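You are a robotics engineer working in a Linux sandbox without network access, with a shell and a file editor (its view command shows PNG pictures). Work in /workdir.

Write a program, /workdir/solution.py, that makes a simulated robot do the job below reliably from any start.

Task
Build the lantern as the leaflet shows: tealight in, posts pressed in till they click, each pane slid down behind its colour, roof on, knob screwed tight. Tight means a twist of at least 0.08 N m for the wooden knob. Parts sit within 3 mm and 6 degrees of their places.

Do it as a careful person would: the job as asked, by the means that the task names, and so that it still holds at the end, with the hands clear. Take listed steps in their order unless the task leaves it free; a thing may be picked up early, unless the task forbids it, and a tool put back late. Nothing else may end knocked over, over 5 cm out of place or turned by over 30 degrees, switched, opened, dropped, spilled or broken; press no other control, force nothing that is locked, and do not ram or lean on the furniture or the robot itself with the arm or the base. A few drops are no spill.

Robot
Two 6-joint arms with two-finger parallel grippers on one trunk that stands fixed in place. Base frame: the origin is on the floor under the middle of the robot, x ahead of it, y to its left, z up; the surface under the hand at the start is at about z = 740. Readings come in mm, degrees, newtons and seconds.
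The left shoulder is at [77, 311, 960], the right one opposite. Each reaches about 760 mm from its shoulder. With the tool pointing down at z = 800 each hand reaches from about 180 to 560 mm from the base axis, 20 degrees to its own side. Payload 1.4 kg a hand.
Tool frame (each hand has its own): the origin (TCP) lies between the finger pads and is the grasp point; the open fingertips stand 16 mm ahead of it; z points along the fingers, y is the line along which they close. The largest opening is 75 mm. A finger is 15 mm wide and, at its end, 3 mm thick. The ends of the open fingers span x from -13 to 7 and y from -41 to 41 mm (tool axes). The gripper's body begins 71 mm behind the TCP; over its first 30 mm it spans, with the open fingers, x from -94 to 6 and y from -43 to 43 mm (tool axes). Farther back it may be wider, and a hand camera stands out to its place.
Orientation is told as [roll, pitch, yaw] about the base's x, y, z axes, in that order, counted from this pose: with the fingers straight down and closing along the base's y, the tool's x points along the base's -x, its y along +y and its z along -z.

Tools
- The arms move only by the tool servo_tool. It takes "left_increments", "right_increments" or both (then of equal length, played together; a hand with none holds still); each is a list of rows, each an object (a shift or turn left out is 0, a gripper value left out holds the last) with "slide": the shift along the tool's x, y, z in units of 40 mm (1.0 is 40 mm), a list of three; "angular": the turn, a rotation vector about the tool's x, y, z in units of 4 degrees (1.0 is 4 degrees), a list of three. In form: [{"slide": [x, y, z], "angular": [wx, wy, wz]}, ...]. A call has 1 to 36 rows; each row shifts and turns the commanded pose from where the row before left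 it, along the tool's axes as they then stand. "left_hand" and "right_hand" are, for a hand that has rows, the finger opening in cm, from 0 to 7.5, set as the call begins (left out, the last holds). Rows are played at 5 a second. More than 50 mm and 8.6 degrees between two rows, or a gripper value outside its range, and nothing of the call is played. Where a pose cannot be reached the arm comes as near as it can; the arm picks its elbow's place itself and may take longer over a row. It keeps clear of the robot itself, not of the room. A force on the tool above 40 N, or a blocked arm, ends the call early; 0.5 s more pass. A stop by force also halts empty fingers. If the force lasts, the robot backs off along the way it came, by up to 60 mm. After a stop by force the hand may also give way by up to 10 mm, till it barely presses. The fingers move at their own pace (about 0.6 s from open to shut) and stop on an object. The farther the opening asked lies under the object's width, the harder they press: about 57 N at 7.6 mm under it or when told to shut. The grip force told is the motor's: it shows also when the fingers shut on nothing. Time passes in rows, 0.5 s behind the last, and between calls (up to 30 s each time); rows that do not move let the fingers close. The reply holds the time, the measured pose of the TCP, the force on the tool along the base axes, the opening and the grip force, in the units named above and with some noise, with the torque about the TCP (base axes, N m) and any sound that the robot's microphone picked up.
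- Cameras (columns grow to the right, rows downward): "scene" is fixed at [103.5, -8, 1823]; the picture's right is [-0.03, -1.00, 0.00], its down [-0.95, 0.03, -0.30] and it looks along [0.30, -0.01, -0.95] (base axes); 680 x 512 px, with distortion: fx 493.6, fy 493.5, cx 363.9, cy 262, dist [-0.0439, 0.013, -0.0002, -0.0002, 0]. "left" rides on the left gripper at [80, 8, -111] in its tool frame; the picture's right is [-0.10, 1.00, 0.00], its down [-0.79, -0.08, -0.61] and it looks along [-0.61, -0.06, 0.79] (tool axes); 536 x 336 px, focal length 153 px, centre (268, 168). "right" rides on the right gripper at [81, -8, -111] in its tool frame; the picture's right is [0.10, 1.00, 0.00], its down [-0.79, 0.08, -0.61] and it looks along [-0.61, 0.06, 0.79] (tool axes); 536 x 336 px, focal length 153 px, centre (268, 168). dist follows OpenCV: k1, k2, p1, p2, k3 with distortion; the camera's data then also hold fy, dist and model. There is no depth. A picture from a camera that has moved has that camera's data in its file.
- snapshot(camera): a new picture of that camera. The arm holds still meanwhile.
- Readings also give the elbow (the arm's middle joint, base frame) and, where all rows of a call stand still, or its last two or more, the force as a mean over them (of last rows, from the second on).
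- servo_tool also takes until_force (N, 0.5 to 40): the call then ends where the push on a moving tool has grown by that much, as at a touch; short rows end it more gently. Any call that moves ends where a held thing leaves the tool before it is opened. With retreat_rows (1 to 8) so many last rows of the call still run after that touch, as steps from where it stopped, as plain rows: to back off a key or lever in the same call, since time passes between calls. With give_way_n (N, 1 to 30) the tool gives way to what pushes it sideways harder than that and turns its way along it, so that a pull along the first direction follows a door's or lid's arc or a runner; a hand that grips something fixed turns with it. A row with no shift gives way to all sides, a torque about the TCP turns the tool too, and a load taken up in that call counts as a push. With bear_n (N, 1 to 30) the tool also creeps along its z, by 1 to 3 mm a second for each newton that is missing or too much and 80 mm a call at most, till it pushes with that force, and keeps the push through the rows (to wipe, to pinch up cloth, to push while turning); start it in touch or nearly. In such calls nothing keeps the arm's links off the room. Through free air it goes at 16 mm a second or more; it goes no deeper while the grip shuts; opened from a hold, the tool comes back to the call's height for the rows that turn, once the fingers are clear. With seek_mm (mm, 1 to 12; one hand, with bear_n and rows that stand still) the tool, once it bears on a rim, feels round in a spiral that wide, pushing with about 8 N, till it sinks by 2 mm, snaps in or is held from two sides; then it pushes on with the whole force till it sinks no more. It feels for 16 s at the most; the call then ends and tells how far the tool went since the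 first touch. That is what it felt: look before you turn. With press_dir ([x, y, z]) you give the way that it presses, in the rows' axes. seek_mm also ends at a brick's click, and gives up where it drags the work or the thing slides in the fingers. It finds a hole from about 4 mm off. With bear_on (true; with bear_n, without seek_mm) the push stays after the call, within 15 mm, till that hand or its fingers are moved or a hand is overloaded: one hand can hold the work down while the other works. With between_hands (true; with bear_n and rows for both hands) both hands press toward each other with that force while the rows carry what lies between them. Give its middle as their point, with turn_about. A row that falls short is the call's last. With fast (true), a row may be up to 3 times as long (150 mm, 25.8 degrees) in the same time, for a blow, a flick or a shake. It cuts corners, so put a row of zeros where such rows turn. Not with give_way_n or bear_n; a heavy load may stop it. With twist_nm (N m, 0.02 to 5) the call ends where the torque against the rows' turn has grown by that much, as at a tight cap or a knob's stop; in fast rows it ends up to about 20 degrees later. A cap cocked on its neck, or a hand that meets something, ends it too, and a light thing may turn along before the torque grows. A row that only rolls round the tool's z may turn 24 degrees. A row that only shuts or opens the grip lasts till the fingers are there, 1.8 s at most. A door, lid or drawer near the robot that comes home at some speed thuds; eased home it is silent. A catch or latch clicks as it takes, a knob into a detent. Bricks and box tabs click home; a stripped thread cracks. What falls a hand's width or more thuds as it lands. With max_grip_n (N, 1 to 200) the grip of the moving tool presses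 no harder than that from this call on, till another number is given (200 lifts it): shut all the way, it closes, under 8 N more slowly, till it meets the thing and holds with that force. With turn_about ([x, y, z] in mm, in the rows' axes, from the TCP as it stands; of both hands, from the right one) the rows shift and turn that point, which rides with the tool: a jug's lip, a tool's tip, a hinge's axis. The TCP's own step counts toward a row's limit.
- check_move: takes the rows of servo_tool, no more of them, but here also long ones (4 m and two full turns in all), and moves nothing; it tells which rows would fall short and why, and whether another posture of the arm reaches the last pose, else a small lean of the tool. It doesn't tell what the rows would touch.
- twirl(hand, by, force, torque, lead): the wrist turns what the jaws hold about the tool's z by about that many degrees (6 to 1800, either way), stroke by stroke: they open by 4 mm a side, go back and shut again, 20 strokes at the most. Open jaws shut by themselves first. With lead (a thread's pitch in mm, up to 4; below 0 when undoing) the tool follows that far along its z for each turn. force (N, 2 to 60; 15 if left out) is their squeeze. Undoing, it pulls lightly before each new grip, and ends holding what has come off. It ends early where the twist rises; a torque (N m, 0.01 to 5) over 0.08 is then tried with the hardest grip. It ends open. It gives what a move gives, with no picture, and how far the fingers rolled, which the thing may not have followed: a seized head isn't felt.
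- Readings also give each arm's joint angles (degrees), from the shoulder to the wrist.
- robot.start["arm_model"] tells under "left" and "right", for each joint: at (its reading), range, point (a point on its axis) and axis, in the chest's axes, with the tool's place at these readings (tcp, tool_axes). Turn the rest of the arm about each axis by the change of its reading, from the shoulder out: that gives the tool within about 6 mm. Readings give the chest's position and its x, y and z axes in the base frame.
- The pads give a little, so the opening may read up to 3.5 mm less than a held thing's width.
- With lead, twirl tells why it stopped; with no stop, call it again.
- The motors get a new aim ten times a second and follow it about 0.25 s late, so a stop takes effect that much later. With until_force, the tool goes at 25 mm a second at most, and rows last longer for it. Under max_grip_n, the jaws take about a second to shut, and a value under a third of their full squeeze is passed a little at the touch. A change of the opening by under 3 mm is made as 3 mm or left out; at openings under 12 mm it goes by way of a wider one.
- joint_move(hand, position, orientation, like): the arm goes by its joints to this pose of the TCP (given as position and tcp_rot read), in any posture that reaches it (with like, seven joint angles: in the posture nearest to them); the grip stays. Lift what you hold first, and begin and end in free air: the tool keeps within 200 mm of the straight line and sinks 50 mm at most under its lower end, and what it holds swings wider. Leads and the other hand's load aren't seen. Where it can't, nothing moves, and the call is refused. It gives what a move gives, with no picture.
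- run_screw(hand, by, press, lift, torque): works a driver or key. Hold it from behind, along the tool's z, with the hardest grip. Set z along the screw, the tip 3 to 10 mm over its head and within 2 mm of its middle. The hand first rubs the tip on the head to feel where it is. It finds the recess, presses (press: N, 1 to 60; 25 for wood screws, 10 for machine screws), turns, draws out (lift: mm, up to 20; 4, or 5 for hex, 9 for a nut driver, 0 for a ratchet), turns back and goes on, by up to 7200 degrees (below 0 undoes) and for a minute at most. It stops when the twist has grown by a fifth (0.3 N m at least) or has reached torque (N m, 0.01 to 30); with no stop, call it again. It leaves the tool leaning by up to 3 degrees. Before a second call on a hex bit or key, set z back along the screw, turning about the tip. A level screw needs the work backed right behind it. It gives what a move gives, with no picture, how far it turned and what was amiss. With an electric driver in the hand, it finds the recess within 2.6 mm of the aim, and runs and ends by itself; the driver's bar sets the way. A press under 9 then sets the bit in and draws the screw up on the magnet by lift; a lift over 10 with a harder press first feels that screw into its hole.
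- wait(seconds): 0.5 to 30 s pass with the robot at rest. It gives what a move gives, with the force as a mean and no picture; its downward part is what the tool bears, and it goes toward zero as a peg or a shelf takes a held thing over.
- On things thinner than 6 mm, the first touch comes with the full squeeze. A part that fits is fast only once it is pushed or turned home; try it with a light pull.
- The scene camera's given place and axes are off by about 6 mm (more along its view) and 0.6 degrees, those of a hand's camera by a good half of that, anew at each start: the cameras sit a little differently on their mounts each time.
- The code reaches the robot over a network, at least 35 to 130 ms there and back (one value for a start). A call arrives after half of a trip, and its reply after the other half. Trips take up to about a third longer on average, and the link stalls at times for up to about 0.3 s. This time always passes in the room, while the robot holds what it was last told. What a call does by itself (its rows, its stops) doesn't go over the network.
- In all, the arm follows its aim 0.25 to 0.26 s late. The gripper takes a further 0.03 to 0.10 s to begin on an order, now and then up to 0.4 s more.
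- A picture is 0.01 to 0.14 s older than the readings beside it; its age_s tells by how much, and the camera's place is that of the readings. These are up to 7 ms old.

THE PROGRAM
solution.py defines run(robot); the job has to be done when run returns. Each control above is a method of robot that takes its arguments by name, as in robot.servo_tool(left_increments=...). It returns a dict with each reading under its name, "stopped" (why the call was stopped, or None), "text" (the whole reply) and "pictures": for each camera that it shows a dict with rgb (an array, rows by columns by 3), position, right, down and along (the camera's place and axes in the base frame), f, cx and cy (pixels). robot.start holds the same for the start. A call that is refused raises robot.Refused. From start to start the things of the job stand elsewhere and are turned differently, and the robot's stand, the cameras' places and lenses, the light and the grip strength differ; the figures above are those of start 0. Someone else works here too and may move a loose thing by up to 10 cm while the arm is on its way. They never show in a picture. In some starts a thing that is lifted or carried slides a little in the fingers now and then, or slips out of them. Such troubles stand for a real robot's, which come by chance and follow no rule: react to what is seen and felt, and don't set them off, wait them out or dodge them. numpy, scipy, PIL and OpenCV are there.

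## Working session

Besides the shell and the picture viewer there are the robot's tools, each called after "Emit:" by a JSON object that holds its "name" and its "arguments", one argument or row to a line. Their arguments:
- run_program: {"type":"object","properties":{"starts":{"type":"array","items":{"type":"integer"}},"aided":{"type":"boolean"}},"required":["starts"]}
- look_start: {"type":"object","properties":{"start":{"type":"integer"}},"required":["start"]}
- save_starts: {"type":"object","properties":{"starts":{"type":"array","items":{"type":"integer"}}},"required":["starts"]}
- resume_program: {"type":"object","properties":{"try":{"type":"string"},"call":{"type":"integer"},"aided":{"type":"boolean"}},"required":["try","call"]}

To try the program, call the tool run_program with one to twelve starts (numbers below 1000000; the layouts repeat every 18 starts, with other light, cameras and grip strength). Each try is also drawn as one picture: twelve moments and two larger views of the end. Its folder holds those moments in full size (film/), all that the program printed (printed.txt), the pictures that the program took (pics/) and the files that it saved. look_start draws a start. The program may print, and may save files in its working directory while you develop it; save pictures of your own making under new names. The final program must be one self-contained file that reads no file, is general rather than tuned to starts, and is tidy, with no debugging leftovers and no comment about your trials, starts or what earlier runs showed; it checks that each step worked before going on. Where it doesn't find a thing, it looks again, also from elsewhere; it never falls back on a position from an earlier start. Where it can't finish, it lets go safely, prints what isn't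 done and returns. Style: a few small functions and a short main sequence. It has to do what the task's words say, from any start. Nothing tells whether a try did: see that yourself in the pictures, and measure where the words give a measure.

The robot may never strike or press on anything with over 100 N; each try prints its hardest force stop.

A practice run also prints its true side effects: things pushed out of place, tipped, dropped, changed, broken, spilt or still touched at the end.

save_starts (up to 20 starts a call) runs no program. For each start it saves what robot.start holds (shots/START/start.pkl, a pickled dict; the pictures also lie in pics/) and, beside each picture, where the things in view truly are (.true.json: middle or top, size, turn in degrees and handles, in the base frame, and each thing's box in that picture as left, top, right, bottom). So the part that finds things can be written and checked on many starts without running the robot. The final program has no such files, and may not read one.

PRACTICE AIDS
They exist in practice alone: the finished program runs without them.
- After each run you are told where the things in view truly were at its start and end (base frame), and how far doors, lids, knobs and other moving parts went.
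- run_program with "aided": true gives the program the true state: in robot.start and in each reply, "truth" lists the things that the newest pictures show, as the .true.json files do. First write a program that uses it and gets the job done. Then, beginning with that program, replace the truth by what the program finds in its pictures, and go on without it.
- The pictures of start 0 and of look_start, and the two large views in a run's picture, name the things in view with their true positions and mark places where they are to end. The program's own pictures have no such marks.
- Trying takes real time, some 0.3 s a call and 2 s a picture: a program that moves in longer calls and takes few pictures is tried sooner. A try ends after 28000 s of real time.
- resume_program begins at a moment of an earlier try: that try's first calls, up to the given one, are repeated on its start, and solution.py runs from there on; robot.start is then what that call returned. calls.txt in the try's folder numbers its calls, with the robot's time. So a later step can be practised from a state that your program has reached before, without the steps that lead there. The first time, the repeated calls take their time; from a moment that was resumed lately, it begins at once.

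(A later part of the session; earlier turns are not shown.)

Emit:
{"name": "run_program", "arguments": {
  "starts": [76,77,78,79,80,81,82,83,84,85,86,87],
  "aided": true
}}

```text
start 76: the program ran to its end; ended at 272 s after 210 calls; force stops 0; side effects: none; picture: runs/044_start76/film.png
truly, at the start (base frame, mm): beeswax tealight middle [525.0, -355.0, 756.0], turned -90.0 degrees; red glass pane middle [442.0, -265.0, 798.0], turned -90.0 degrees; blue glass pane middle [542.0, -150.0, 798.0], turned -90.0 degrees; yellow glass pane middle [442.0, -155.0, 798.0], turned -90.0 degrees; green glass pane middle [542.0, -260.0, 798.0], turned -90.0 degrees; lantern roof middle [449.0, 230.0, 777.0], turned -82.0 degrees; grooved lantern post middle [553.0, 325.0, 807.0], turned -90.0 degrees; grooved lantern post middle [553.0, 265.0, 807.0], turned -90.0 degrees; grooved lantern post middle [553.0, 205.0, 807.0], turned -90.0 degrees; grooved lantern post middle [553.0, 145.0, 807.0], turned -90.0 degrees; wooden knob middle [493.0, 441.0, 753.0], turned 166.0 degrees; purple moon cloth middle [418.0, 605.0, 763.0], its own corners [[350.0, 643.0, 740.0], [337.0, 532.0, 741.0], [557.0, 514.0, 740.0], [476.0, 714.0, 740.0]], 38% lying open
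truly, at the end (base frame, mm): beeswax tealight middle [485.0, 11.0, 771.0], turned -51.0 degrees; blue glass pane middle [542.0, -150.0, 798.0], turned -90.0 degrees; yellow glass pane middle [442.0, -155.0, 798.0], turned -90.0 degrees; green glass pane middle [542.0, -260.0, 798.0], turned -90.0 degrees; lantern roof middle [449.0, 230.0, 777.0], turned -82.0 degrees; grooved lantern post middle [553.0, 325.0, 807.0], turned -90.0 degrees; grooved lantern post middle [484.0, 277.0, 775.0], turned 102.0 degrees; grooved lantern post middle [529.0, 54.0, 814.0], turned -89.0 degrees; grooved lantern post middle [529.0, -34.0, 814.0], turned -179.0 degrees; wooden knob middle [493.0, 441.0, 753.0], turned 166.0 degrees; slate lantern base middle [485.0, 10.0, 759.0], turned -90.0 degrees; lantern board middle [485.0, 10.0, 752.0], turned -90.0 degrees; lantern leaflet middle [717.0, 48.0, 873.0], turned -89.0 degrees
pot post 63 True [  8.3 186.2  -0.7 -74.2  60.4  79.7] [63.5 55.7 63.7 53.7 18.5 35.1 34.2 34.2]
[208 266s]     swing l [ -8.6 226.9  75.5] yaw 30 lean 10 lag [-1.9  0.2 -0.3]
[209 266s]     look l 64 0.83 jump [-0.2  0.3 -0.  -0.  -0.  -0.1] base [ 0.1  0.2 -0.1]
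[209 266s]    spot post 64 True [   0.9  267.4    0.8  122.3   12.1 -124.6] [53.4 53.  56.4 53.2 56.9 53.8 49.7]
[209 266s]   plan post inf  cpu 49
no grip takes the post to its place; trying again
Stopped, as the post could not be fitted. Not fitted: post, post, yellow pane, green pane, red pane, blue pane, roof, knob.
[210 272s]     swing l [-70.6 190.4 198.6] yaw -65 lean 56 lag [-0.6  0.5 -1.4]
[210 272s] END cpu 49 wall 384

start 77: the program ran to its end; ended at 273 s after 213 calls; force stops 0; side effects: none; picture: runs/044_start77/film.png
truly, at the start (base frame, mm): beeswax tealight middle [472.0, -396.0, 755.0], turned -168.0 degrees; red glass pane middle [392.0, -265.0, 798.0], turned -90.0 degrees; blue glass pane middle [492.0, -150.0, 798.0], turned -90.0 degrees; yellow glass pane middle [392.0, -155.0, 798.0], turned -90.0 degrees; green glass pane middle [492.0, -260.0, 798.0], turned -90.0 degrees; lantern roof middle [399.0, 230.0, 777.0], turned -82.0 degrees; grooved lantern post middle [503.0, 325.0, 807.0], turned -90.0 degrees; grooved lantern post middle [503.0, 265.0, 807.0], turned -90.0 degrees; grooved lantern post middle [503.0, 205.0, 807.0], turned -90.0 degrees; grooved lantern post middle [503.0, 145.0, 807.0], turned -90.0 degrees; wooden knob middle [443.0, 341.0, 762.0], turned 157.0 degrees; slate lantern base middle [435.0, 10.0, 759.0], turned -90.0 degrees; purple moon cloth middle [368.0, 605.0, 763.0], its own corners [[300.0, 643.0, 740.0], [287.0, 532.0, 741.0], [507.0, 514.0, 740.0], [426.0, 714.0, 740.0]], 38% lying open; lantern board middle [435.0, 10.0, 752.0], turned -90.0 degrees; lantern leaflet middle [669.0, 30.0, 873.0], turned -90.0 degrees
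truly, at the end (base frame, mm): beeswax tealight middle [434.0, 10.0, 771.0], turned -46.0 degrees; red glass pane middle [392.0, -265.0, 798.0], turned -90.0 degrees; blue glass pane middle [492.0, -150.0, 798.0], turned -90.0 degrees; yellow glass pane middle [392.0, -155.0, 798.0], turned -90.0 degrees; green glass pane middle [492.0, -260.0, 798.0], turned -90.0 degrees; lantern roof middle [399.0, 230.0, 777.0], turned -82.0 degrees; grooved lantern post middle [503.0, 325.0, 807.0], turned -90.0 degrees; grooved lantern post middle [503.0, 265.0, 807.0], turned -90.0 degrees; grooved lantern post middle [503.0, 205.0, 807.0], turned -90.0 degrees; grooved lantern post middle [263.0, 207.0, 748.0], turned -32.0 degrees; wooden knob middle [443.0, 342.0, 762.0], turned 157.0 degrees; slate lantern base middle [435.0, 10.0, 759.0], turned -90.0 degrees; lantern board middle [435.0, 10.0, 752.0], turned -90.0 degrees; lantern leaflet middle [669.0, 30.0, 873.0], turned -90.0 degrees
210 267s]     swing l [-174.   193.    49.1] yaw -30 lean 10 lag [-0.4 -0.9  1.3]
[211 267s]     look l 63 0.85 jump [-0.   0.1  0.  -0.   0.  -0. ] base [ 0.3  1.2 -0.3]
[211 267s]    spot post 63 True [-195.   158.   -21.2  -54.    75.    33.9] [84.1 84.8 79.6 79.6 76.7 80.7 83.9]
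[211 267s]   plan post inf  cpu 48
no grip takes the post to its place; trying again
Stopped, as the post could not be fitted. Not fitted: post, post, post, post, yellow pane, green pane, red pane, blue pane, roof, knob.
[212 271s]     swing l [-69.5 189.9 197.6] yaw -65 lean 56 lag [ 0.5 -0.  -2.4]
[213 273s]     swing r [ -71.  -189.4  198.9] yaw 65 lean 56 lag [-1.   0.6 -1.1]
[213 273s] END cpu 49 wall 412

start 78: the program ran to its end; ended at 267 s after 222 calls; force stops 0; side effects: none; picture: runs/044_start78/film.png
truly, at the start (base frame, mm): beeswax tealight middle [570.0, -458.0, 747.0], turned 67.0 degrees; red glass pane middle [442.0, -265.0, 798.0], turned -90.0 degrees; blue glass pane middle [542.0, -150.0, 798.0], turned -90.0 degrees; yellow glass pane middle [442.0, -155.0, 798.0], turned -90.0 degrees; green glass pane middle [542.0, -260.0, 798.0], turned -90.0 degrees; lantern roof middle [449.0, 230.0, 777.0], turned -82.0 degrees; grooved lantern post middle [553.0, 325.0, 807.0], turned -90.0 degrees; grooved lantern post middle [553.0, 265.0, 807.0], turned -90.0 degrees; grooved lantern post middle [553.0, 205.0, 807.0], turned -90.0 degrees; grooved lantern post middle [553.0, 145.0, 807.0], turned -90.0 degrees; wooden knob middle [487.0, 395.0, 762.0], turned 161.0 degrees; purple moon cloth middle [418.0, 605.0, 763.0], its own corners [[350.0, 643.0, 740.0], [337.0, 532.0, 741.0], [557.0, 514.0, 740.0], [476.0, 714.0, 740.0]], 38% lying open
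truly, at the end (base frame, mm): beeswax tealight middle [485.0, 11.0, 771.0], turned 45.0 degrees; red glass pane middle [442.0, -265.0, 798.0], turned -90.0 degrees; blue glass pane middle [542.0, -150.0, 798.0], turned -90.0 degrees; yellow glass pane middle [442.0, -155.0, 798.0], turned -90.0 degrees; green glass pane middle [542.0, -260.0, 798.0], turned -90.0 degrees; lantern roof middle [449.0, 230.0, 777.0], turned -82.0 degrees; grooved lantern post middle [553.0, 325.0, 807.0], turned -90.0 degrees; grooved lantern post middle [314.0, 212.0, 748.0], turned 85.0 degrees; grooved lantern post middle [529.0, 54.0, 814.0], turned -90.0 degrees; grooved lantern post middle [529.0, -34.0, 814.0], turned -90.0 degrees; wooden knob middle [487.0, 395.0, 762.0], turned 161.0 degrees; slate lantern base middle [485.0, 10.0, 759.0], turned -90.0 degrees; lantern board middle [485.0, 10.0, 752.0], turned -90.0 degrees; lantern leaflet middle [716.0, 85.0, 873.0], turned -91.0 degrees
66 True [-169.3  156.1  -23.3  -74.7   61.5   60.1] [84.6 76.5 77.1 82.4 69.9 52.6 84.9  0.1]
[220 262s]     swing l [-171.   205.3   46.6] yaw -0 lean 10 lag [-1.2  0.8  0.1]
[221 262s]     look l 67 0.75 jump [ 0.2 -0.2  0.3  0.   0.   0.1] base [ 0.5  0.2 -0.3]
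[221 262s]    spot post 67 True [-164.2  160.7  -30.1  -72.6   63.    64.2] [79.1 77.  76.8 81.2 60.5 57.8 78.8]
[221 262s]   plan post inf  cpu 48
no grip takes the post to its place; trying again
Stopped, as the post could not be fitted. Not fitted: post, post, yellow pane, green pane, red pane, blue pane, roof, knob.
[222 267s]     swing l [-68.9 191.1 197.6] yaw -65 lean 55 lag [ 1.2  0.8 -2.3]
[222 267s] END cpu 48 wall 387

start 79: the program ran to its end; ended at 199 s after 148 calls; force stops 0; side effects: none; picture: runs/044_start79/film.png
truly, at the start (base frame, mm): beeswax tealight middle [525.0, -405.0, 756.0], turned -90.0 degrees; red glass pane middle [442.0, -315.0, 798.0], turned -90.0 degrees; blue glass pane middle [542.0, -200.0, 798.0], turned -90.0 degrees; yellow glass pane middle [442.0, -205.0, 798.0], turned -90.0 degrees; green glass pane middle [542.0, -310.0, 798.0], turned -90.0 degrees; lantern roof middle [433.0, 194.0, 777.0], turned 4.0 degrees; grooved lantern post middle [553.0, 275.0, 807.0], turned -90.0 degrees; grooved lantern post middle [553.0, 215.0, 807.0], turned -90.0 degrees; grooved lantern post middle [553.0, 155.0, 807.0], turned -90.0 degrees; grooved lantern post middle [553.0, 95.0, 807.0], turned -90.0 degrees; wooden knob middle [495.0, 392.0, 753.0], turned 23.0 degrees; purple moon cloth middle [418.0, 555.0, 763.0], its own corners [[350.0, 593.0, 740.0], [337.0, 482.0, 741.0], [557.0, 464.0, 740.0], [476.0, 664.0, 740.0]], 38% lying open
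truly, at the end (base frame, mm): beeswax tealight middle [485.0, -40.0, 771.0], turned -108.0 degrees; red glass pane middle [442.0, -315.0, 798.0], turned -90.0 degrees; blue glass pane middle [542.0, -200.0, 798.0], turned -90.0 degrees; yellow glass pane middle [442.0, -205.0, 798.0], turned -90.0 degrees; green glass pane middle [543.0, -310.0, 798.0], turned -90.0 degrees; lantern roof middle [433.0, 194.0, 777.0], turned 4.0 degrees; grooved lantern post middle [553.0, 275.0, 807.0], turned -90.0 degrees; grooved lantern post middle [553.0, 215.0, 807.0], turned -90.0 degrees; grooved lantern post middle [553.0, 155.0, 807.0], turned -90.0 degrees; grooved lantern post middle [317.0, 156.0, 748.0], turned -30.0 degrees; wooden knob middle [495.0, 392.0, 753.0], turned 23.0 degrees; slate lantern base middle [485.0, -40.0, 759.0], turned -90.0 degrees; lantern board middle [485.0, -40.0, 752.0], turned -90.0 degrees; lantern leaflet middle [711.0, -51.0, 873.0], turned -92.0 degrees
.4  235.6  -22.2   95.1   37.1  -75.7] [72.8 71.9 72.5 76.  62.3 68.  76.6  0. ]
[146 195s]     swing l [-174.9  201.4   46.5] yaw -30 lean 10 lag [-0.8  1.8  0.4]
[147 195s]     look l 47 0.86 jump [-0.   0.1 -0.2 -0.  -0.   0. ] base [ 1.2 -0.5 -0.2]
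[147 195s]    spot post 47 True [-143.7  236.   -21.6   95.    38.3  -75.5] [86.1 86.2 79.3 78.2 79.8 75.5 87.9]
[147 195s]   plan post inf  cpu 40
no grip takes the post to its place; trying again
Stopped, as the post could not be fitted. Not fitted: post, post, post, post, yellow pane, green pane, red pane, blue pane, roof, knob.
[148 199s]     swing l [-70.2 192.6 199. ] yaw -65 lean 56 lag [-0.2  2.7 -1.1]
[148 199s] END cpu 41 wall 277

start 80: the program ran to its end; ended at 279 s after 206 calls; force stops 0; side effects: none; picture: runs/044_start80/film.png
truly, at the start (base frame, mm): beeswax tealight middle [525.0, -355.0, 756.0], turned -90.0 degrees; red glass pane middle [442.0, -265.0, 798.0], turned -90.0 degrees; blue glass pane middle [542.0, -150.0, 798.0], turned -90.0 degrees; yellow glass pane middle [442.0, -155.0, 798.0], turned -90.0 degrees; green glass pane middle [542.0, -260.0, 798.0], turned -90.0 degrees; lantern roof middle [449.0, 230.0, 777.0], turned -82.0 degrees; grooved lantern post middle [553.0, 325.0, 807.0], turned -90.0 degrees; grooved lantern post middle [553.0, 265.0, 807.0], turned -90.0 degrees; grooved lantern post middle [553.0, 205.0, 807.0], turned -90.0 degrees; grooved lantern post middle [553.0, 145.0, 807.0], turned -90.0 degrees; wooden knob middle [505.0, 380.0, 766.0], turned -90.0 degrees; purple moon cloth middle [418.0, 605.0, 763.0], its own corners [[350.0, 643.0, 740.0], [337.0, 532.0, 741.0], [557.0, 514.0, 740.0], [476.0, 714.0, 740.0]], 38% lying open
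truly, at the end (base frame, mm): beeswax tealight middle [486.0, 11.0, 771.0], turned -106.0 degrees; red glass pane middle [442.0, -265.0, 798.0], turned -90.0 degrees; blue glass pane middle [542.0, -150.0, 798.0], turned -90.0 degrees; yellow glass pane middle [442.0, -155.0, 798.0], turned -90.0 degrees; green glass pane middle [543.0, -260.0, 798.0], turned -90.0 degrees; lantern roof middle [449.0, 230.0, 777.0], turned -82.0 degrees; grooved lantern post middle [553.0, 325.0, 807.0], turned -90.0 degrees; grooved lantern post middle [553.0, 265.0, 807.0], turned -90.0 degrees; grooved lantern post middle [509.0, 170.0, 765.0], turned -164.0 degrees; grooved lantern post middle [529.0, -34.0, 814.0], turned -90.0 degrees; wooden knob middle [505.0, 380.0, 766.0], turned -90.0 degrees; slate lantern base middle [485.0, 10.0, 759.0], turned -90.0 degrees; lantern board middle [485.0, 10.0, 752.0], turned -90.0 degrees; lantern leaflet middle [713.0, 17.0, 873.0], turned -91.0 degrees
 spot post 70 True [ -4.9 143.9   1.2 -23.9  94.8  26.9] [71.7 68.2 68.3 68.4 62.9 61.9 59.4 59.4]
[204 274s]     swing l [ 32.  162.6  64.4] yaw -60 lean 10 lag [-2.   0.3 -0.1]
[205 274s]     look l 71 0.76 jump [ 0.4  0.2 -0.   0.   0.  -0.1] base [0.1 0.2 0. ]
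[205 274s]    spot post 71 True [  0.6 280.4   5.1  64.4  74.7 -62. ] [68.6 52.2 62.9 62.7 69.1 76.3 53.1]
[205 274s]   plan post inf  cpu 50
no grip takes the post to its place; trying again
Stopped, as the post could not be fitted. Not fitted: post, post, post, yellow pane, green pane, red pane, blue pane, roof, knob.
[206 279s]     swing l [-71.  191.6 197.6] yaw -64 lean 55 lag [-1.   1.9 -2.4]
[206 279s] END cpu 51 wall 385

start 81: the program ran to its end; ended at 335 s after 252 calls; force stops 0; side effects: none; picture: runs/044_start81/film.png
truly, at the start (base frame, mm): beeswax tealight middle [490.0, -386.0, 756.0], turned 2.0 degrees; red glass pane middle [392.0, -315.0, 798.0], turned -90.0 degrees; blue glass pane middle [492.0, -200.0, 798.0], turned -90.0 degrees; yellow glass pane middle [392.0, -205.0, 798.0], turned -90.0 degrees; green glass pane middle [492.0, -310.0, 798.0], turned -90.0 degrees; lantern roof middle [395.0, 191.0, 777.0], turned -127.0 degrees; grooved lantern post middle [503.0, 275.0, 807.0], turned -90.0 degrees; grooved lantern post middle [503.0, 215.0, 807.0], turned -90.0 degrees; grooved lantern post middle [503.0, 155.0, 807.0], turned -90.0 degrees; grooved lantern post middle [503.0, 95.0, 807.0], turned -90.0 degrees; wooden knob middle [452.0, 302.0, 762.0], turned -19.0 degrees; purple moon cloth middle [368.0, 555.0, 763.0], its own corners [[300.0, 593.0, 740.0], [287.0, 482.0, 741.0], [507.0, 464.0, 740.0], [426.0, 664.0, 740.0]], 38% lying open; slate lantern base middle [435.0, -40.0, 759.0], turned -90.0 degrees; lantern board middle [435.0, -40.0, 752.0], turned -90.0 degrees; lantern leaflet middle [670.0, 4.0, 873.0], turned -91.0 degrees
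truly, at the end (base frame, mm): beeswax tealight middle [435.0, -40.0, 771.0], turned -59.0 degrees; red glass pane middle [392.0, -315.0, 798.0], turned -90.0 degrees; blue glass pane middle [492.0, -200.0, 798.0], turned -90.0 degrees; yellow glass pane middle [392.0, -205.0, 798.0], turned -90.0 degrees; green glass pane middle [492.0, -310.0, 798.0], turned -90.0 degrees; lantern roof middle [395.0, 191.0, 777.0], turned -127.0 degrees; grooved lantern post middle [503.0, 275.0, 807.0], turned -90.0 degrees; grooved lantern post middle [391.0, -84.0, 814.0], turned 90.0 degrees; grooved lantern post middle [479.0, 4.0, 814.0], turned -90.0 degrees; grooved lantern post middle [479.0, -84.0, 814.0], turned -180.0 degrees; slate lantern base middle [435.0, -40.0, 759.0], turned -90.0 degrees; lantern board middle [435.0, -40.0, 752.0], turned -90.0 degrees; lantern leaflet middle [670.0, 4.0, 873.0], turned -91.0 degrees
    build(bench)
    ~~~~~^^^^^^^
  File "solution.py", line 1306, in build
    insist(arm, parts.pop(0))
    ~~~~~~^^^^^^^^^^^^^^^^^^^
  File "solution.py", line 1359, in g
    if before: before(*a, **k)
               ~~~~~~^^^^^^^^^
  File "solution.py", line 1473, in _early
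    if DROPS and not DROPS["todo"] and part.kind is not POST or DROPS and not DROPS["todo"] and arm.bench.parts[arm.bench.parts.index(part) - 1].carrier: raise RuntimeError("enough")
                                                                                                                                                          ^^^^^^^^^^^^^^^^^^^^^^^^^^^^
RuntimeError: enough

[252 335s] END cpu 55 wall 500

start 82: the program ran to its end; ended at 211 s after 152 calls; force stops 0; side effects: none; picture: runs/044_start82/film.png
truly, at the start (base frame, mm): beeswax tealight middle [572.0, -417.0, 747.0], turned 124.0 degrees; red glass pane middle [442.0, -265.0, 798.0], turned -90.0 degrees; blue glass pane middle [542.0, -150.0, 798.0], turned -90.0 degrees; yellow glass pane middle [442.0, -155.0, 798.0], turned -90.0 degrees; green glass pane middle [542.0, -260.0, 798.0], turned -90.0 degrees; lantern roof middle [449.0, 230.0, 777.0], turned -82.0 degrees; grooved lantern post middle [553.0, 325.0, 807.0], turned -90.0 degrees; grooved lantern post middle [553.0, 265.0, 807.0], turned -90.0 degrees; grooved lantern post middle [553.0, 205.0, 807.0], turned -90.0 degrees; grooved lantern post middle [553.0, 145.0, 807.0], turned -90.0 degrees; wooden knob middle [503.0, 444.0, 753.0], turned 98.0 degrees; purple moon cloth middle [418.0, 605.0, 763.0], its own corners [[350.0, 643.0, 740.0], [337.0, 532.0, 741.0], [557.0, 514.0, 740.0], [476.0, 714.0, 740.0]], 38% lying open
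truly, at the end (base frame, mm): beeswax tealight middle [485.0, 10.0, 771.0], turned -175.0 degrees; red glass pane middle [442.0, -265.0, 798.0], turned -90.0 degrees; blue glass pane middle [542.0, -150.0, 798.0], turned -90.0 degrees; yellow glass pane middle [442.0, -155.0, 798.0], turned -90.0 degrees; green glass pane middle [542.0, -260.0, 798.0], turned -90.0 degrees; lantern roof middle [449.0, 230.0, 777.0], turned -82.0 degrees; grooved lantern post middle [553.0, 325.0, 807.0], turned -90.0 degrees; grooved lantern post middle [553.0, 265.0, 807.0], turned -90.0 degrees; grooved lantern post middle [553.0, 205.0, 807.0], turned -90.0 degrees; grooved lantern post middle [314.0, 209.0, 748.0], turned 89.0 degrees; wooden knob middle [503.0, 444.0, 753.0], turned 98.0 degrees; slate lantern base middle [485.0, 10.0, 759.0], turned -90.0 degrees; lantern board middle [485.0, 10.0, 752.0], turned -90.0 degrees; lantern leaflet middle [724.0, 13.0, 873.0], turned -88.0 degrees

[149 205s]     swing l [-179.9  199.6   53.1] yaw 0 lean 10 lag [-0.  -0.4  1.2]
[150 205s]     look l 48 0.73 jump [-0.3 -0.1 -0.1 -0.  -0.   0.1] base [ 1.  -0.1 -0.2]
[150 205s]    spot post 48 True [-170.   154.4  -21.5  -74.8   61.9   57.5] [78.7 69.  70.4 71.9 55.8 50.1 74.9]
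[150 205s]   plan post inf  cpu 46
no grip takes the post to its place; trying again
Stopped, as the post could not be fitted. Not fitted: post, post, post, post, yellow pane, green pane, red pane, blue pane, roof, knob.
[151 209s]     swing l [-69.  189.5 200. ] yaw -65 lean 56 lag [ 1.  -0.5  0. ]
[152 211s]     swing r [ -68.5 -190.5  199.5] yaw 65 lean 56 lag [ 1.5 -0.5 -0.5]
[152 211s] END cpu 46 wall 278

start 83: the program ran to its end; ended at 296 s after 234 calls; force stops 0; side effects: none; picture: runs/044_start83/film.png
truly, at the start (base frame, mm): beeswax tealight middle [567.0, -467.0, 747.0], turned -112.0 degrees; red glass pane middle [442.0, -265.0, 798.0], turned -90.0 degrees; blue glass pane middle [542.0, -150.0, 798.0], turned -90.0 degrees; yellow glass pane middle [442.0, -155.0, 798.0], turned -90.0 degrees; green glass pane middle [542.0, -260.0, 798.0], turned -90.0 degrees; lantern roof middle [449.0, 230.0, 777.0], turned -82.0 degrees; grooved lantern post middle [553.0, 325.0, 807.0], turned -90.0 degrees; grooved lantern post middle [553.0, 265.0, 807.0], turned -90.0 degrees; grooved lantern post middle [553.0, 205.0, 807.0], turned -90.0 degrees; grooved lantern post middle [553.0, 145.0, 807.0], turned -90.0 degrees; wooden knob middle [496.0, 343.0, 762.0], turned 116.0 degrees; purple moon cloth middle [418.0, 605.0, 763.0], its own corners [[350.0, 643.0, 740.0], [337.0, 532.0, 741.0], [557.0, 514.0, 740.0], [476.0, 714.0, 740.0]], 38% lying open
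truly, at the end (base frame, mm): beeswax tealight middle [484.0, 11.0, 771.0], turned 129.0 degrees; red glass pane middle [442.0, -265.0, 798.0], turned -90.0 degrees; blue glass pane middle [542.0, -150.0, 798.0], turned -90.0 degrees; yellow glass pane middle [442.0, -155.0, 798.0], turned -90.0 degrees; green glass pane middle [542.0, -260.0, 798.0], turned -90.0 degrees; lantern roof middle [449.0, 230.0, 777.0], turned -82.0 degrees; grooved lantern post middle [553.0, 325.0, 807.0], turned -90.0 degrees; grooved lantern post middle [553.0, 265.0, 807.0], turned -90.0 degrees; grooved lantern post middle [584.0, 140.0, 765.0], turned 180.0 degrees; grooved lantern post middle [529.0, -34.0, 814.0], turned 180.0 degrees; wooden knob middle [496.0, 343.0, 762.0], turned 116.0 degrees; slate lantern base middle [485.0, 10.0, 759.0], turned -90.0 degrees; lantern board middle [485.0, 10.0, 752.0], turned -90.0 degrees; lantern leaflet middle [727.0, 56.0, 873.0], turned -91.0 degrees
76.8  -9.5  42.9  89.8 -46.4] [51.7 60.6 58.  54.  46.7 53.7 57.1]
[231 285s]   plan post inf  cpu 62
[232 293s]     swing l [104.1 142.9  47.1] yaw -55 lean 39 lag [-0.7  1.5 -2.9]
[233 293s]     look l 79 0.60 jump [ 0.1  0.1  0.3  0.  -0.  -0. ] base [ 0.  -0.1  0. ]
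[233 293s]      confirm post [79] 0.06 (0.06 0.15) moved [-0.5 -0.7  0.7  1.2  1.1  2.1] | est [105.5 137.9 -13.3] true [ 99. 130.  -4.] tilt 108
the post is not where it was; trying again
Stopped, as the post could not be fitted. Not fitted: post, post, post, yellow pane, green pane, red pane, blue pane, roof, knob.
[234 296s]     swing l [-72. 190. 199.] yaw -64 lean 55 lag [-1.9  0.1 -1.1]
[234 296s] END cpu 66 wall 440

start 84: the program ran to its end; ended at 268 s after 210 calls; force stops 0; side effects: none; picture: runs/044_start84/film.png
truly, at the start (base frame, mm): beeswax tealight middle [413.0, -453.0, 747.0], turned -86.0 degrees; red glass pane middle [442.0, -265.0, 798.0], turned -90.0 degrees; blue glass pane middle [542.0, -150.0, 798.0], turned -90.0 degrees; yellow glass pane middle [442.0, -155.0, 798.0], turned -90.0 degrees; green glass pane middle [542.0, -260.0, 798.0], turned -90.0 degrees; lantern roof middle [449.0, 230.0, 777.0], turned -82.0 degrees; grooved lantern post middle [553.0, 325.0, 807.0], turned -90.0 degrees; grooved lantern post middle [553.0, 265.0, 807.0], turned -90.0 degrees; grooved lantern post middle [553.0, 205.0, 807.0], turned -90.0 degrees; grooved lantern post middle [553.0, 145.0, 807.0], turned -90.0 degrees; wooden knob middle [493.0, 391.0, 762.0], turned 45.0 degrees; purple moon cloth middle [418.0, 605.0, 763.0], its own corners [[350.0, 643.0, 740.0], [337.0, 532.0, 741.0], [557.0, 514.0, 740.0], [476.0, 714.0, 740.0]], 38% lying open
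truly, at the end (base frame, mm): beeswax tealight middle [484.0, 10.0, 771.0], turned -46.0 degrees; red glass pane middle [442.0, -265.0, 798.0], turned -90.0 degrees; blue glass pane middle [542.0, -150.0, 798.0], turned -90.0 degrees; yellow glass pane middle [442.0, -155.0, 798.0], turned -90.0 degrees; green glass pane middle [542.0, -260.0, 798.0], turned -90.0 degrees; lantern roof middle [449.0, 230.0, 777.0], turned -82.0 degrees; grooved lantern post middle [553.0, 325.0, 807.0], turned -90.0 degrees; grooved lantern post middle [553.0, 265.0, 807.0], turned -90.0 degrees; grooved lantern post middle [553.0, 205.0, 807.0], turned -90.0 degrees; grooved lantern post middle [316.0, 208.0, 748.0], turned 60.0 degrees; wooden knob middle [493.0, 391.0, 762.0], turned 45.0 degrees; slate lantern base middle [485.0, 10.0, 759.0], turned -90.0 degrees; lantern board middle [485.0, 10.0, 752.0], turned -90.0 degrees; lantern leaflet middle [719.0, 85.0, 873.0], turned -91.0 degrees
207 262s]     swing l [-170.8  200.9   46.9] yaw -30 lean 10 lag [-0.2  0.8  0.7]
[208 262s]     look l 67 0.78 jump [-0.4 -0.2 -0.1 -0.  -0.1  0.1] base [ 0.8  0.1 -0.1]
[208 262s]    spot post 67 True [-189.7  157.8  -22.6  -57.2   71.9   33.6] [82.9 81.9 74.  74.  74.1 66.8 84.3]
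[208 262s]   plan post inf  cpu 58
no grip takes the post to its place; trying again
Stopped, as the post could not be fitted. Not fitted: post, post, post, post, yellow pane, green pane, red pane, blue pane, roof, knob.
[209 266s]     swing l [-71.  190.7 200.4] yaw -65 lean 56 lag [-0.9  0.7  0.4]
[210 268s]     swing r [ -69.8 -189.5  199.2] yaw 65 lean 56 lag [ 0.2  0.5 -0.8]
[210 268s] END cpu 59 wall 381

start 85: the program ran to its end; ended at 335 s after 275 calls; force stops 0; side effects: none; picture: runs/044_start85/film.png
truly, at the start (base frame, mm): beeswax tealight middle [525.0, -355.0, 756.0], turned -90.0 degrees; red glass pane middle [442.0, -265.0, 798.0], turned -90.0 degrees; blue glass pane middle [542.0, -150.0, 798.0], turned -90.0 degrees; yellow glass pane middle [442.0, -155.0, 798.0], turned -90.0 degrees; green glass pane middle [542.0, -260.0, 798.0], turned -90.0 degrees; lantern roof middle [449.0, 230.0, 777.0], turned -82.0 degrees; grooved lantern post middle [553.0, 325.0, 807.0], turned -90.0 degrees; grooved lantern post middle [553.0, 265.0, 807.0], turned -90.0 degrees; grooved lantern post middle [553.0, 205.0, 807.0], turned -90.0 degrees; grooved lantern post middle [553.0, 145.0, 807.0], turned -90.0 degrees; wooden knob middle [505.0, 380.0, 766.0], turned -90.0 degrees; purple moon cloth middle [418.0, 605.0, 763.0], its own corners [[350.0, 643.0, 740.0], [337.0, 532.0, 741.0], [557.0, 514.0, 740.0], [476.0, 714.0, 740.0]], 38% lying open
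truly, at the end (base frame, mm): beeswax tealight middle [485.0, 9.0, 771.0], turned -148.0 degrees; red glass pane middle [442.0, -265.0, 798.0], turned -90.0 degrees; blue glass pane middle [542.0, -150.0, 798.0], turned -90.0 degrees; yellow glass pane middle [442.0, -155.0, 798.0], turned -90.0 degrees; green glass pane middle [544.0, -259.0, 798.0], turned -90.0 degrees; lantern roof middle [445.0, 170.0, 777.0], turned -81.0 degrees; grooved lantern post middle [553.0, 325.0, 807.0], turned -90.0 degrees; grooved lantern post middle [424.0, 337.0, 757.0], turned -172.0 degrees; grooved lantern post middle [529.0, 54.0, 814.0], turned -90.0 degrees; grooved lantern post middle [529.0, -34.0, 814.0], turned -90.0 degrees; wooden knob middle [505.0, 380.0, 766.0], turned -90.0 degrees; slate lantern base middle [485.0, 10.0, 759.0], turned -90.0 degrees; lantern board middle [485.0, 10.0, 752.0], turned -90.0 degrees; lantern leaflet middle [721.0, 62.0, 873.0], turned -91.0 degrees
[0.3 1.1 1.7] limit 6.0 F [ 0.  -0.4  1.5] [-0.1  0.1 -0.2] 9  -2.9] true [-61. 327.  -1.] tilt 88
[270 325s]       sink [-0.7 -0.6  5.2] [ 0.1  0.2 -0. ] lag [-0.2  0.2  1.2] limit 6.0 F [-3.2  0.   1.4] [-0.2  0.2 -0.1] 3  -6.9] true [-61. 327.  -5.] tilt 88
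[271 326s]       sink [-0.2 -0.4  1.3] [ 0.1 -0.2 -0. ] lag [-0.3 -0.1  0.9] limit 6.0 F [ 1.6 -0.3  0.4] [-0.1 -0.1 -0.1] 6 -10.5] true [-60. 327.  -8.] tilt 88
[273 328s]     fingers l 30 -> 30.4 0.1
Stopped, as the post could not be fitted. Not fitted: post, post, yellow pane, green pane, red pane, blue pane, roof, knob.
[275 335s]     swing l [-69.9 190.7 199.7] yaw -65 lean 56 lag [ 0.   0.7 -0.1]
[275 335s] END cpu 60 wall 478

start 86: the program ran to its end; ended at 316 s after 247 calls; force stops 0; side effects: none; picture: runs/044_start86/film.png
truly, at the start (base frame, mm): beeswax tealight middle [542.0, -376.0, 756.0], turned 125.0 degrees; red glass pane middle [442.0, -265.0, 798.0], turned -90.0 degrees; blue glass pane middle [542.0, -150.0, 798.0], turned -90.0 degrees; yellow glass pane middle [442.0, -155.0, 798.0], turned -90.0 degrees; green glass pane middle [542.0, -260.0, 798.0], turned -90.0 degrees; lantern roof middle [449.0, 230.0, 777.0], turned -82.0 degrees; grooved lantern post middle [553.0, 325.0, 807.0], turned -90.0 degrees; grooved lantern post middle [553.0, 265.0, 807.0], turned -90.0 degrees; grooved lantern post middle [553.0, 205.0, 807.0], turned -90.0 degrees; grooved lantern post middle [553.0, 145.0, 807.0], turned -90.0 degrees; wooden knob middle [498.0, 350.0, 762.0], turned -66.0 degrees; purple moon cloth middle [418.0, 605.0, 763.0], its own corners [[350.0, 643.0, 740.0], [337.0, 532.0, 741.0], [557.0, 514.0, 740.0], [476.0, 714.0, 740.0]], 38% lying open
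truly, at the end (base frame, mm): beeswax tealight middle [485.0, 9.0, 771.0], turned -158.0 degrees; red glass pane middle [442.0, -265.0, 798.0], turned -90.0 degrees; blue glass pane middle [542.0, -150.0, 798.0], turned -90.0 degrees; yellow glass pane middle [442.0, -155.0, 798.0], turned -90.0 degrees; green glass pane middle [542.0, -260.0, 798.0], turned -90.0 degrees; lantern roof middle [460.0, 202.0, 777.0], turned -82.0 degrees; grooved lantern post middle [553.0, 325.0, 807.0], turned -90.0 degrees; grooved lantern post middle [553.0, 265.0, 807.0], turned -90.0 degrees; grooved lantern post middle [529.0, 54.0, 814.0], turned -90.0 degrees; grooved lantern post middle [528.0, -34.0, 814.0], turned -91.0 degrees; wooden knob middle [498.0, 350.0, 762.0], turned -66.0 degrees; slate lantern base middle [485.0, 10.0, 759.0], turned -90.0 degrees; lantern board middle [485.0, 10.0, 752.0], turned -90.0 degrees; lantern leaflet middle [712.0, 8.0, 873.0], turned -91.0 degrees
    build(bench)
    ~~~~~^^^^^^^
  File "solution.py", line 1306, in build
    insist(arm, parts.pop(0))
    ~~~~~~^^^^^^^^^^^^^^^^^^^
  File "solution.py", line 1359, in g
    if before: before(*a, **k)
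               ~~~~~~^^^^^^^^^
  File "solution.py", line 1473, in _early
    if DROPS and not DROPS["todo"] and part.kind is not POST or DROPS and not DROPS["todo"] and arm.bench.parts[arm.bench.parts.index(part) - 1].carrier: raise RuntimeError("enough")
                                                                                                                                                          ^^^^^^^^^^^^^^^^^^^^^^^^^^^^
RuntimeError: enough

[247 315s] END cpu 56 wall 455

start 87: the program ran to its end; ended at 288 s after 204 calls; force stops 0; side effects: none; picture: runs/044_start87/film.png
truly, at the start (base frame, mm): beeswax tealight middle [438.0, -445.0, 747.0], turned -28.0 degrees; red glass pane middle [442.0, -265.0, 798.0], turned -90.0 degrees; blue glass pane middle [542.0, -150.0, 798.0], turned -90.0 degrees; yellow glass pane middle [442.0, -155.0, 798.0], turned -90.0 degrees; green glass pane middle [542.0, -260.0, 798.0], turned -90.0 degrees; lantern roof middle [447.0, 247.0, 777.0], turned 101.0 degrees; grooved lantern post middle [553.0, 325.0, 807.0], turned -90.0 degrees; grooved lantern post middle [553.0, 265.0, 807.0], turned -90.0 degrees; grooved lantern post middle [553.0, 205.0, 807.0], turned -90.0 degrees; grooved lantern post middle [553.0, 145.0, 807.0], turned -90.0 degrees; wooden knob middle [502.0, 437.0, 753.0], turned -177.0 degrees; purple moon cloth middle [418.0, 605.0, 763.0], its own corners [[350.0, 643.0, 740.0], [337.0, 532.0, 741.0], [557.0, 514.0, 740.0], [476.0, 714.0, 740.0]], 38% lying open
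truly, at the end (base frame, mm): beeswax tealight middle [486.0, 10.0, 771.0], turned -26.0 degrees; red glass pane middle [442.0, -265.0, 798.0], turned -90.0 degrees; blue glass pane middle [542.0, -150.0, 798.0], turned -90.0 degrees; yellow glass pane middle [442.0, -155.0, 798.0], turned -90.0 degrees; green glass pane middle [542.0, -260.0, 798.0], turned -90.0 degrees; lantern roof middle [447.0, 247.0, 777.0], turned 101.0 degrees; grooved lantern post middle [553.0, 325.0, 807.0], turned -90.0 degrees; grooved lantern post middle [553.0, 265.0, 807.0], turned -90.0 degrees; grooved lantern post middle [553.0, 205.0, 807.0], turned -90.0 degrees; grooved lantern post middle [315.0, 206.0, 748.0], turned 59.0 degrees; wooden knob middle [502.0, 437.0, 753.0], turned -177.0 degrees; slate lantern base middle [485.0, 10.0, 759.0], turned -90.0 degrees; lantern board middle [485.0, 10.0, 752.0], turned -90.0 degrees; lantern leaflet middle [722.0, 31.0, 873.0], turned -90.0 degrees
t 88
[198 276s]       sink [-0.5  0.2  4.8] [-0.1 -0.   0.1] lag [-1.1  0.5  0. ] limit 5.9 F [-4.1 -0.7  0.4] [-0.3 -0.1 -0.1] 16.3] true [-171.  196.  -14.] tilt 88
[199 278s]       sink [ 0.1 -0.   1.3] [-0.1 -0.   0.1] lag [-0.8  0.5 -0.1] limit 5.9 F [-1.1  0.4  0.5] [-0.2  0.  -0.2] 19.8] true [-170.  196.  -18.] tilt 88
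[201 280s]     fingers l 30 -> 30.4 0.0
Stopped, as the post could not be fitted. Not fitted: post, post, post, post, yellow pane, green pane, red pane, blue pane, roof, knob.
[203 287s]     swing l [-71.  190.7 198. ] yaw -65 lean 55 lag [-1.   0.7 -2. ]
[204 288s]     swing r [ -69.2 -191.9  199.5] yaw 65 lean 56 lag [ 0.9 -2.  -0.6]
[204 288s] END cpu 69 wall 402
```

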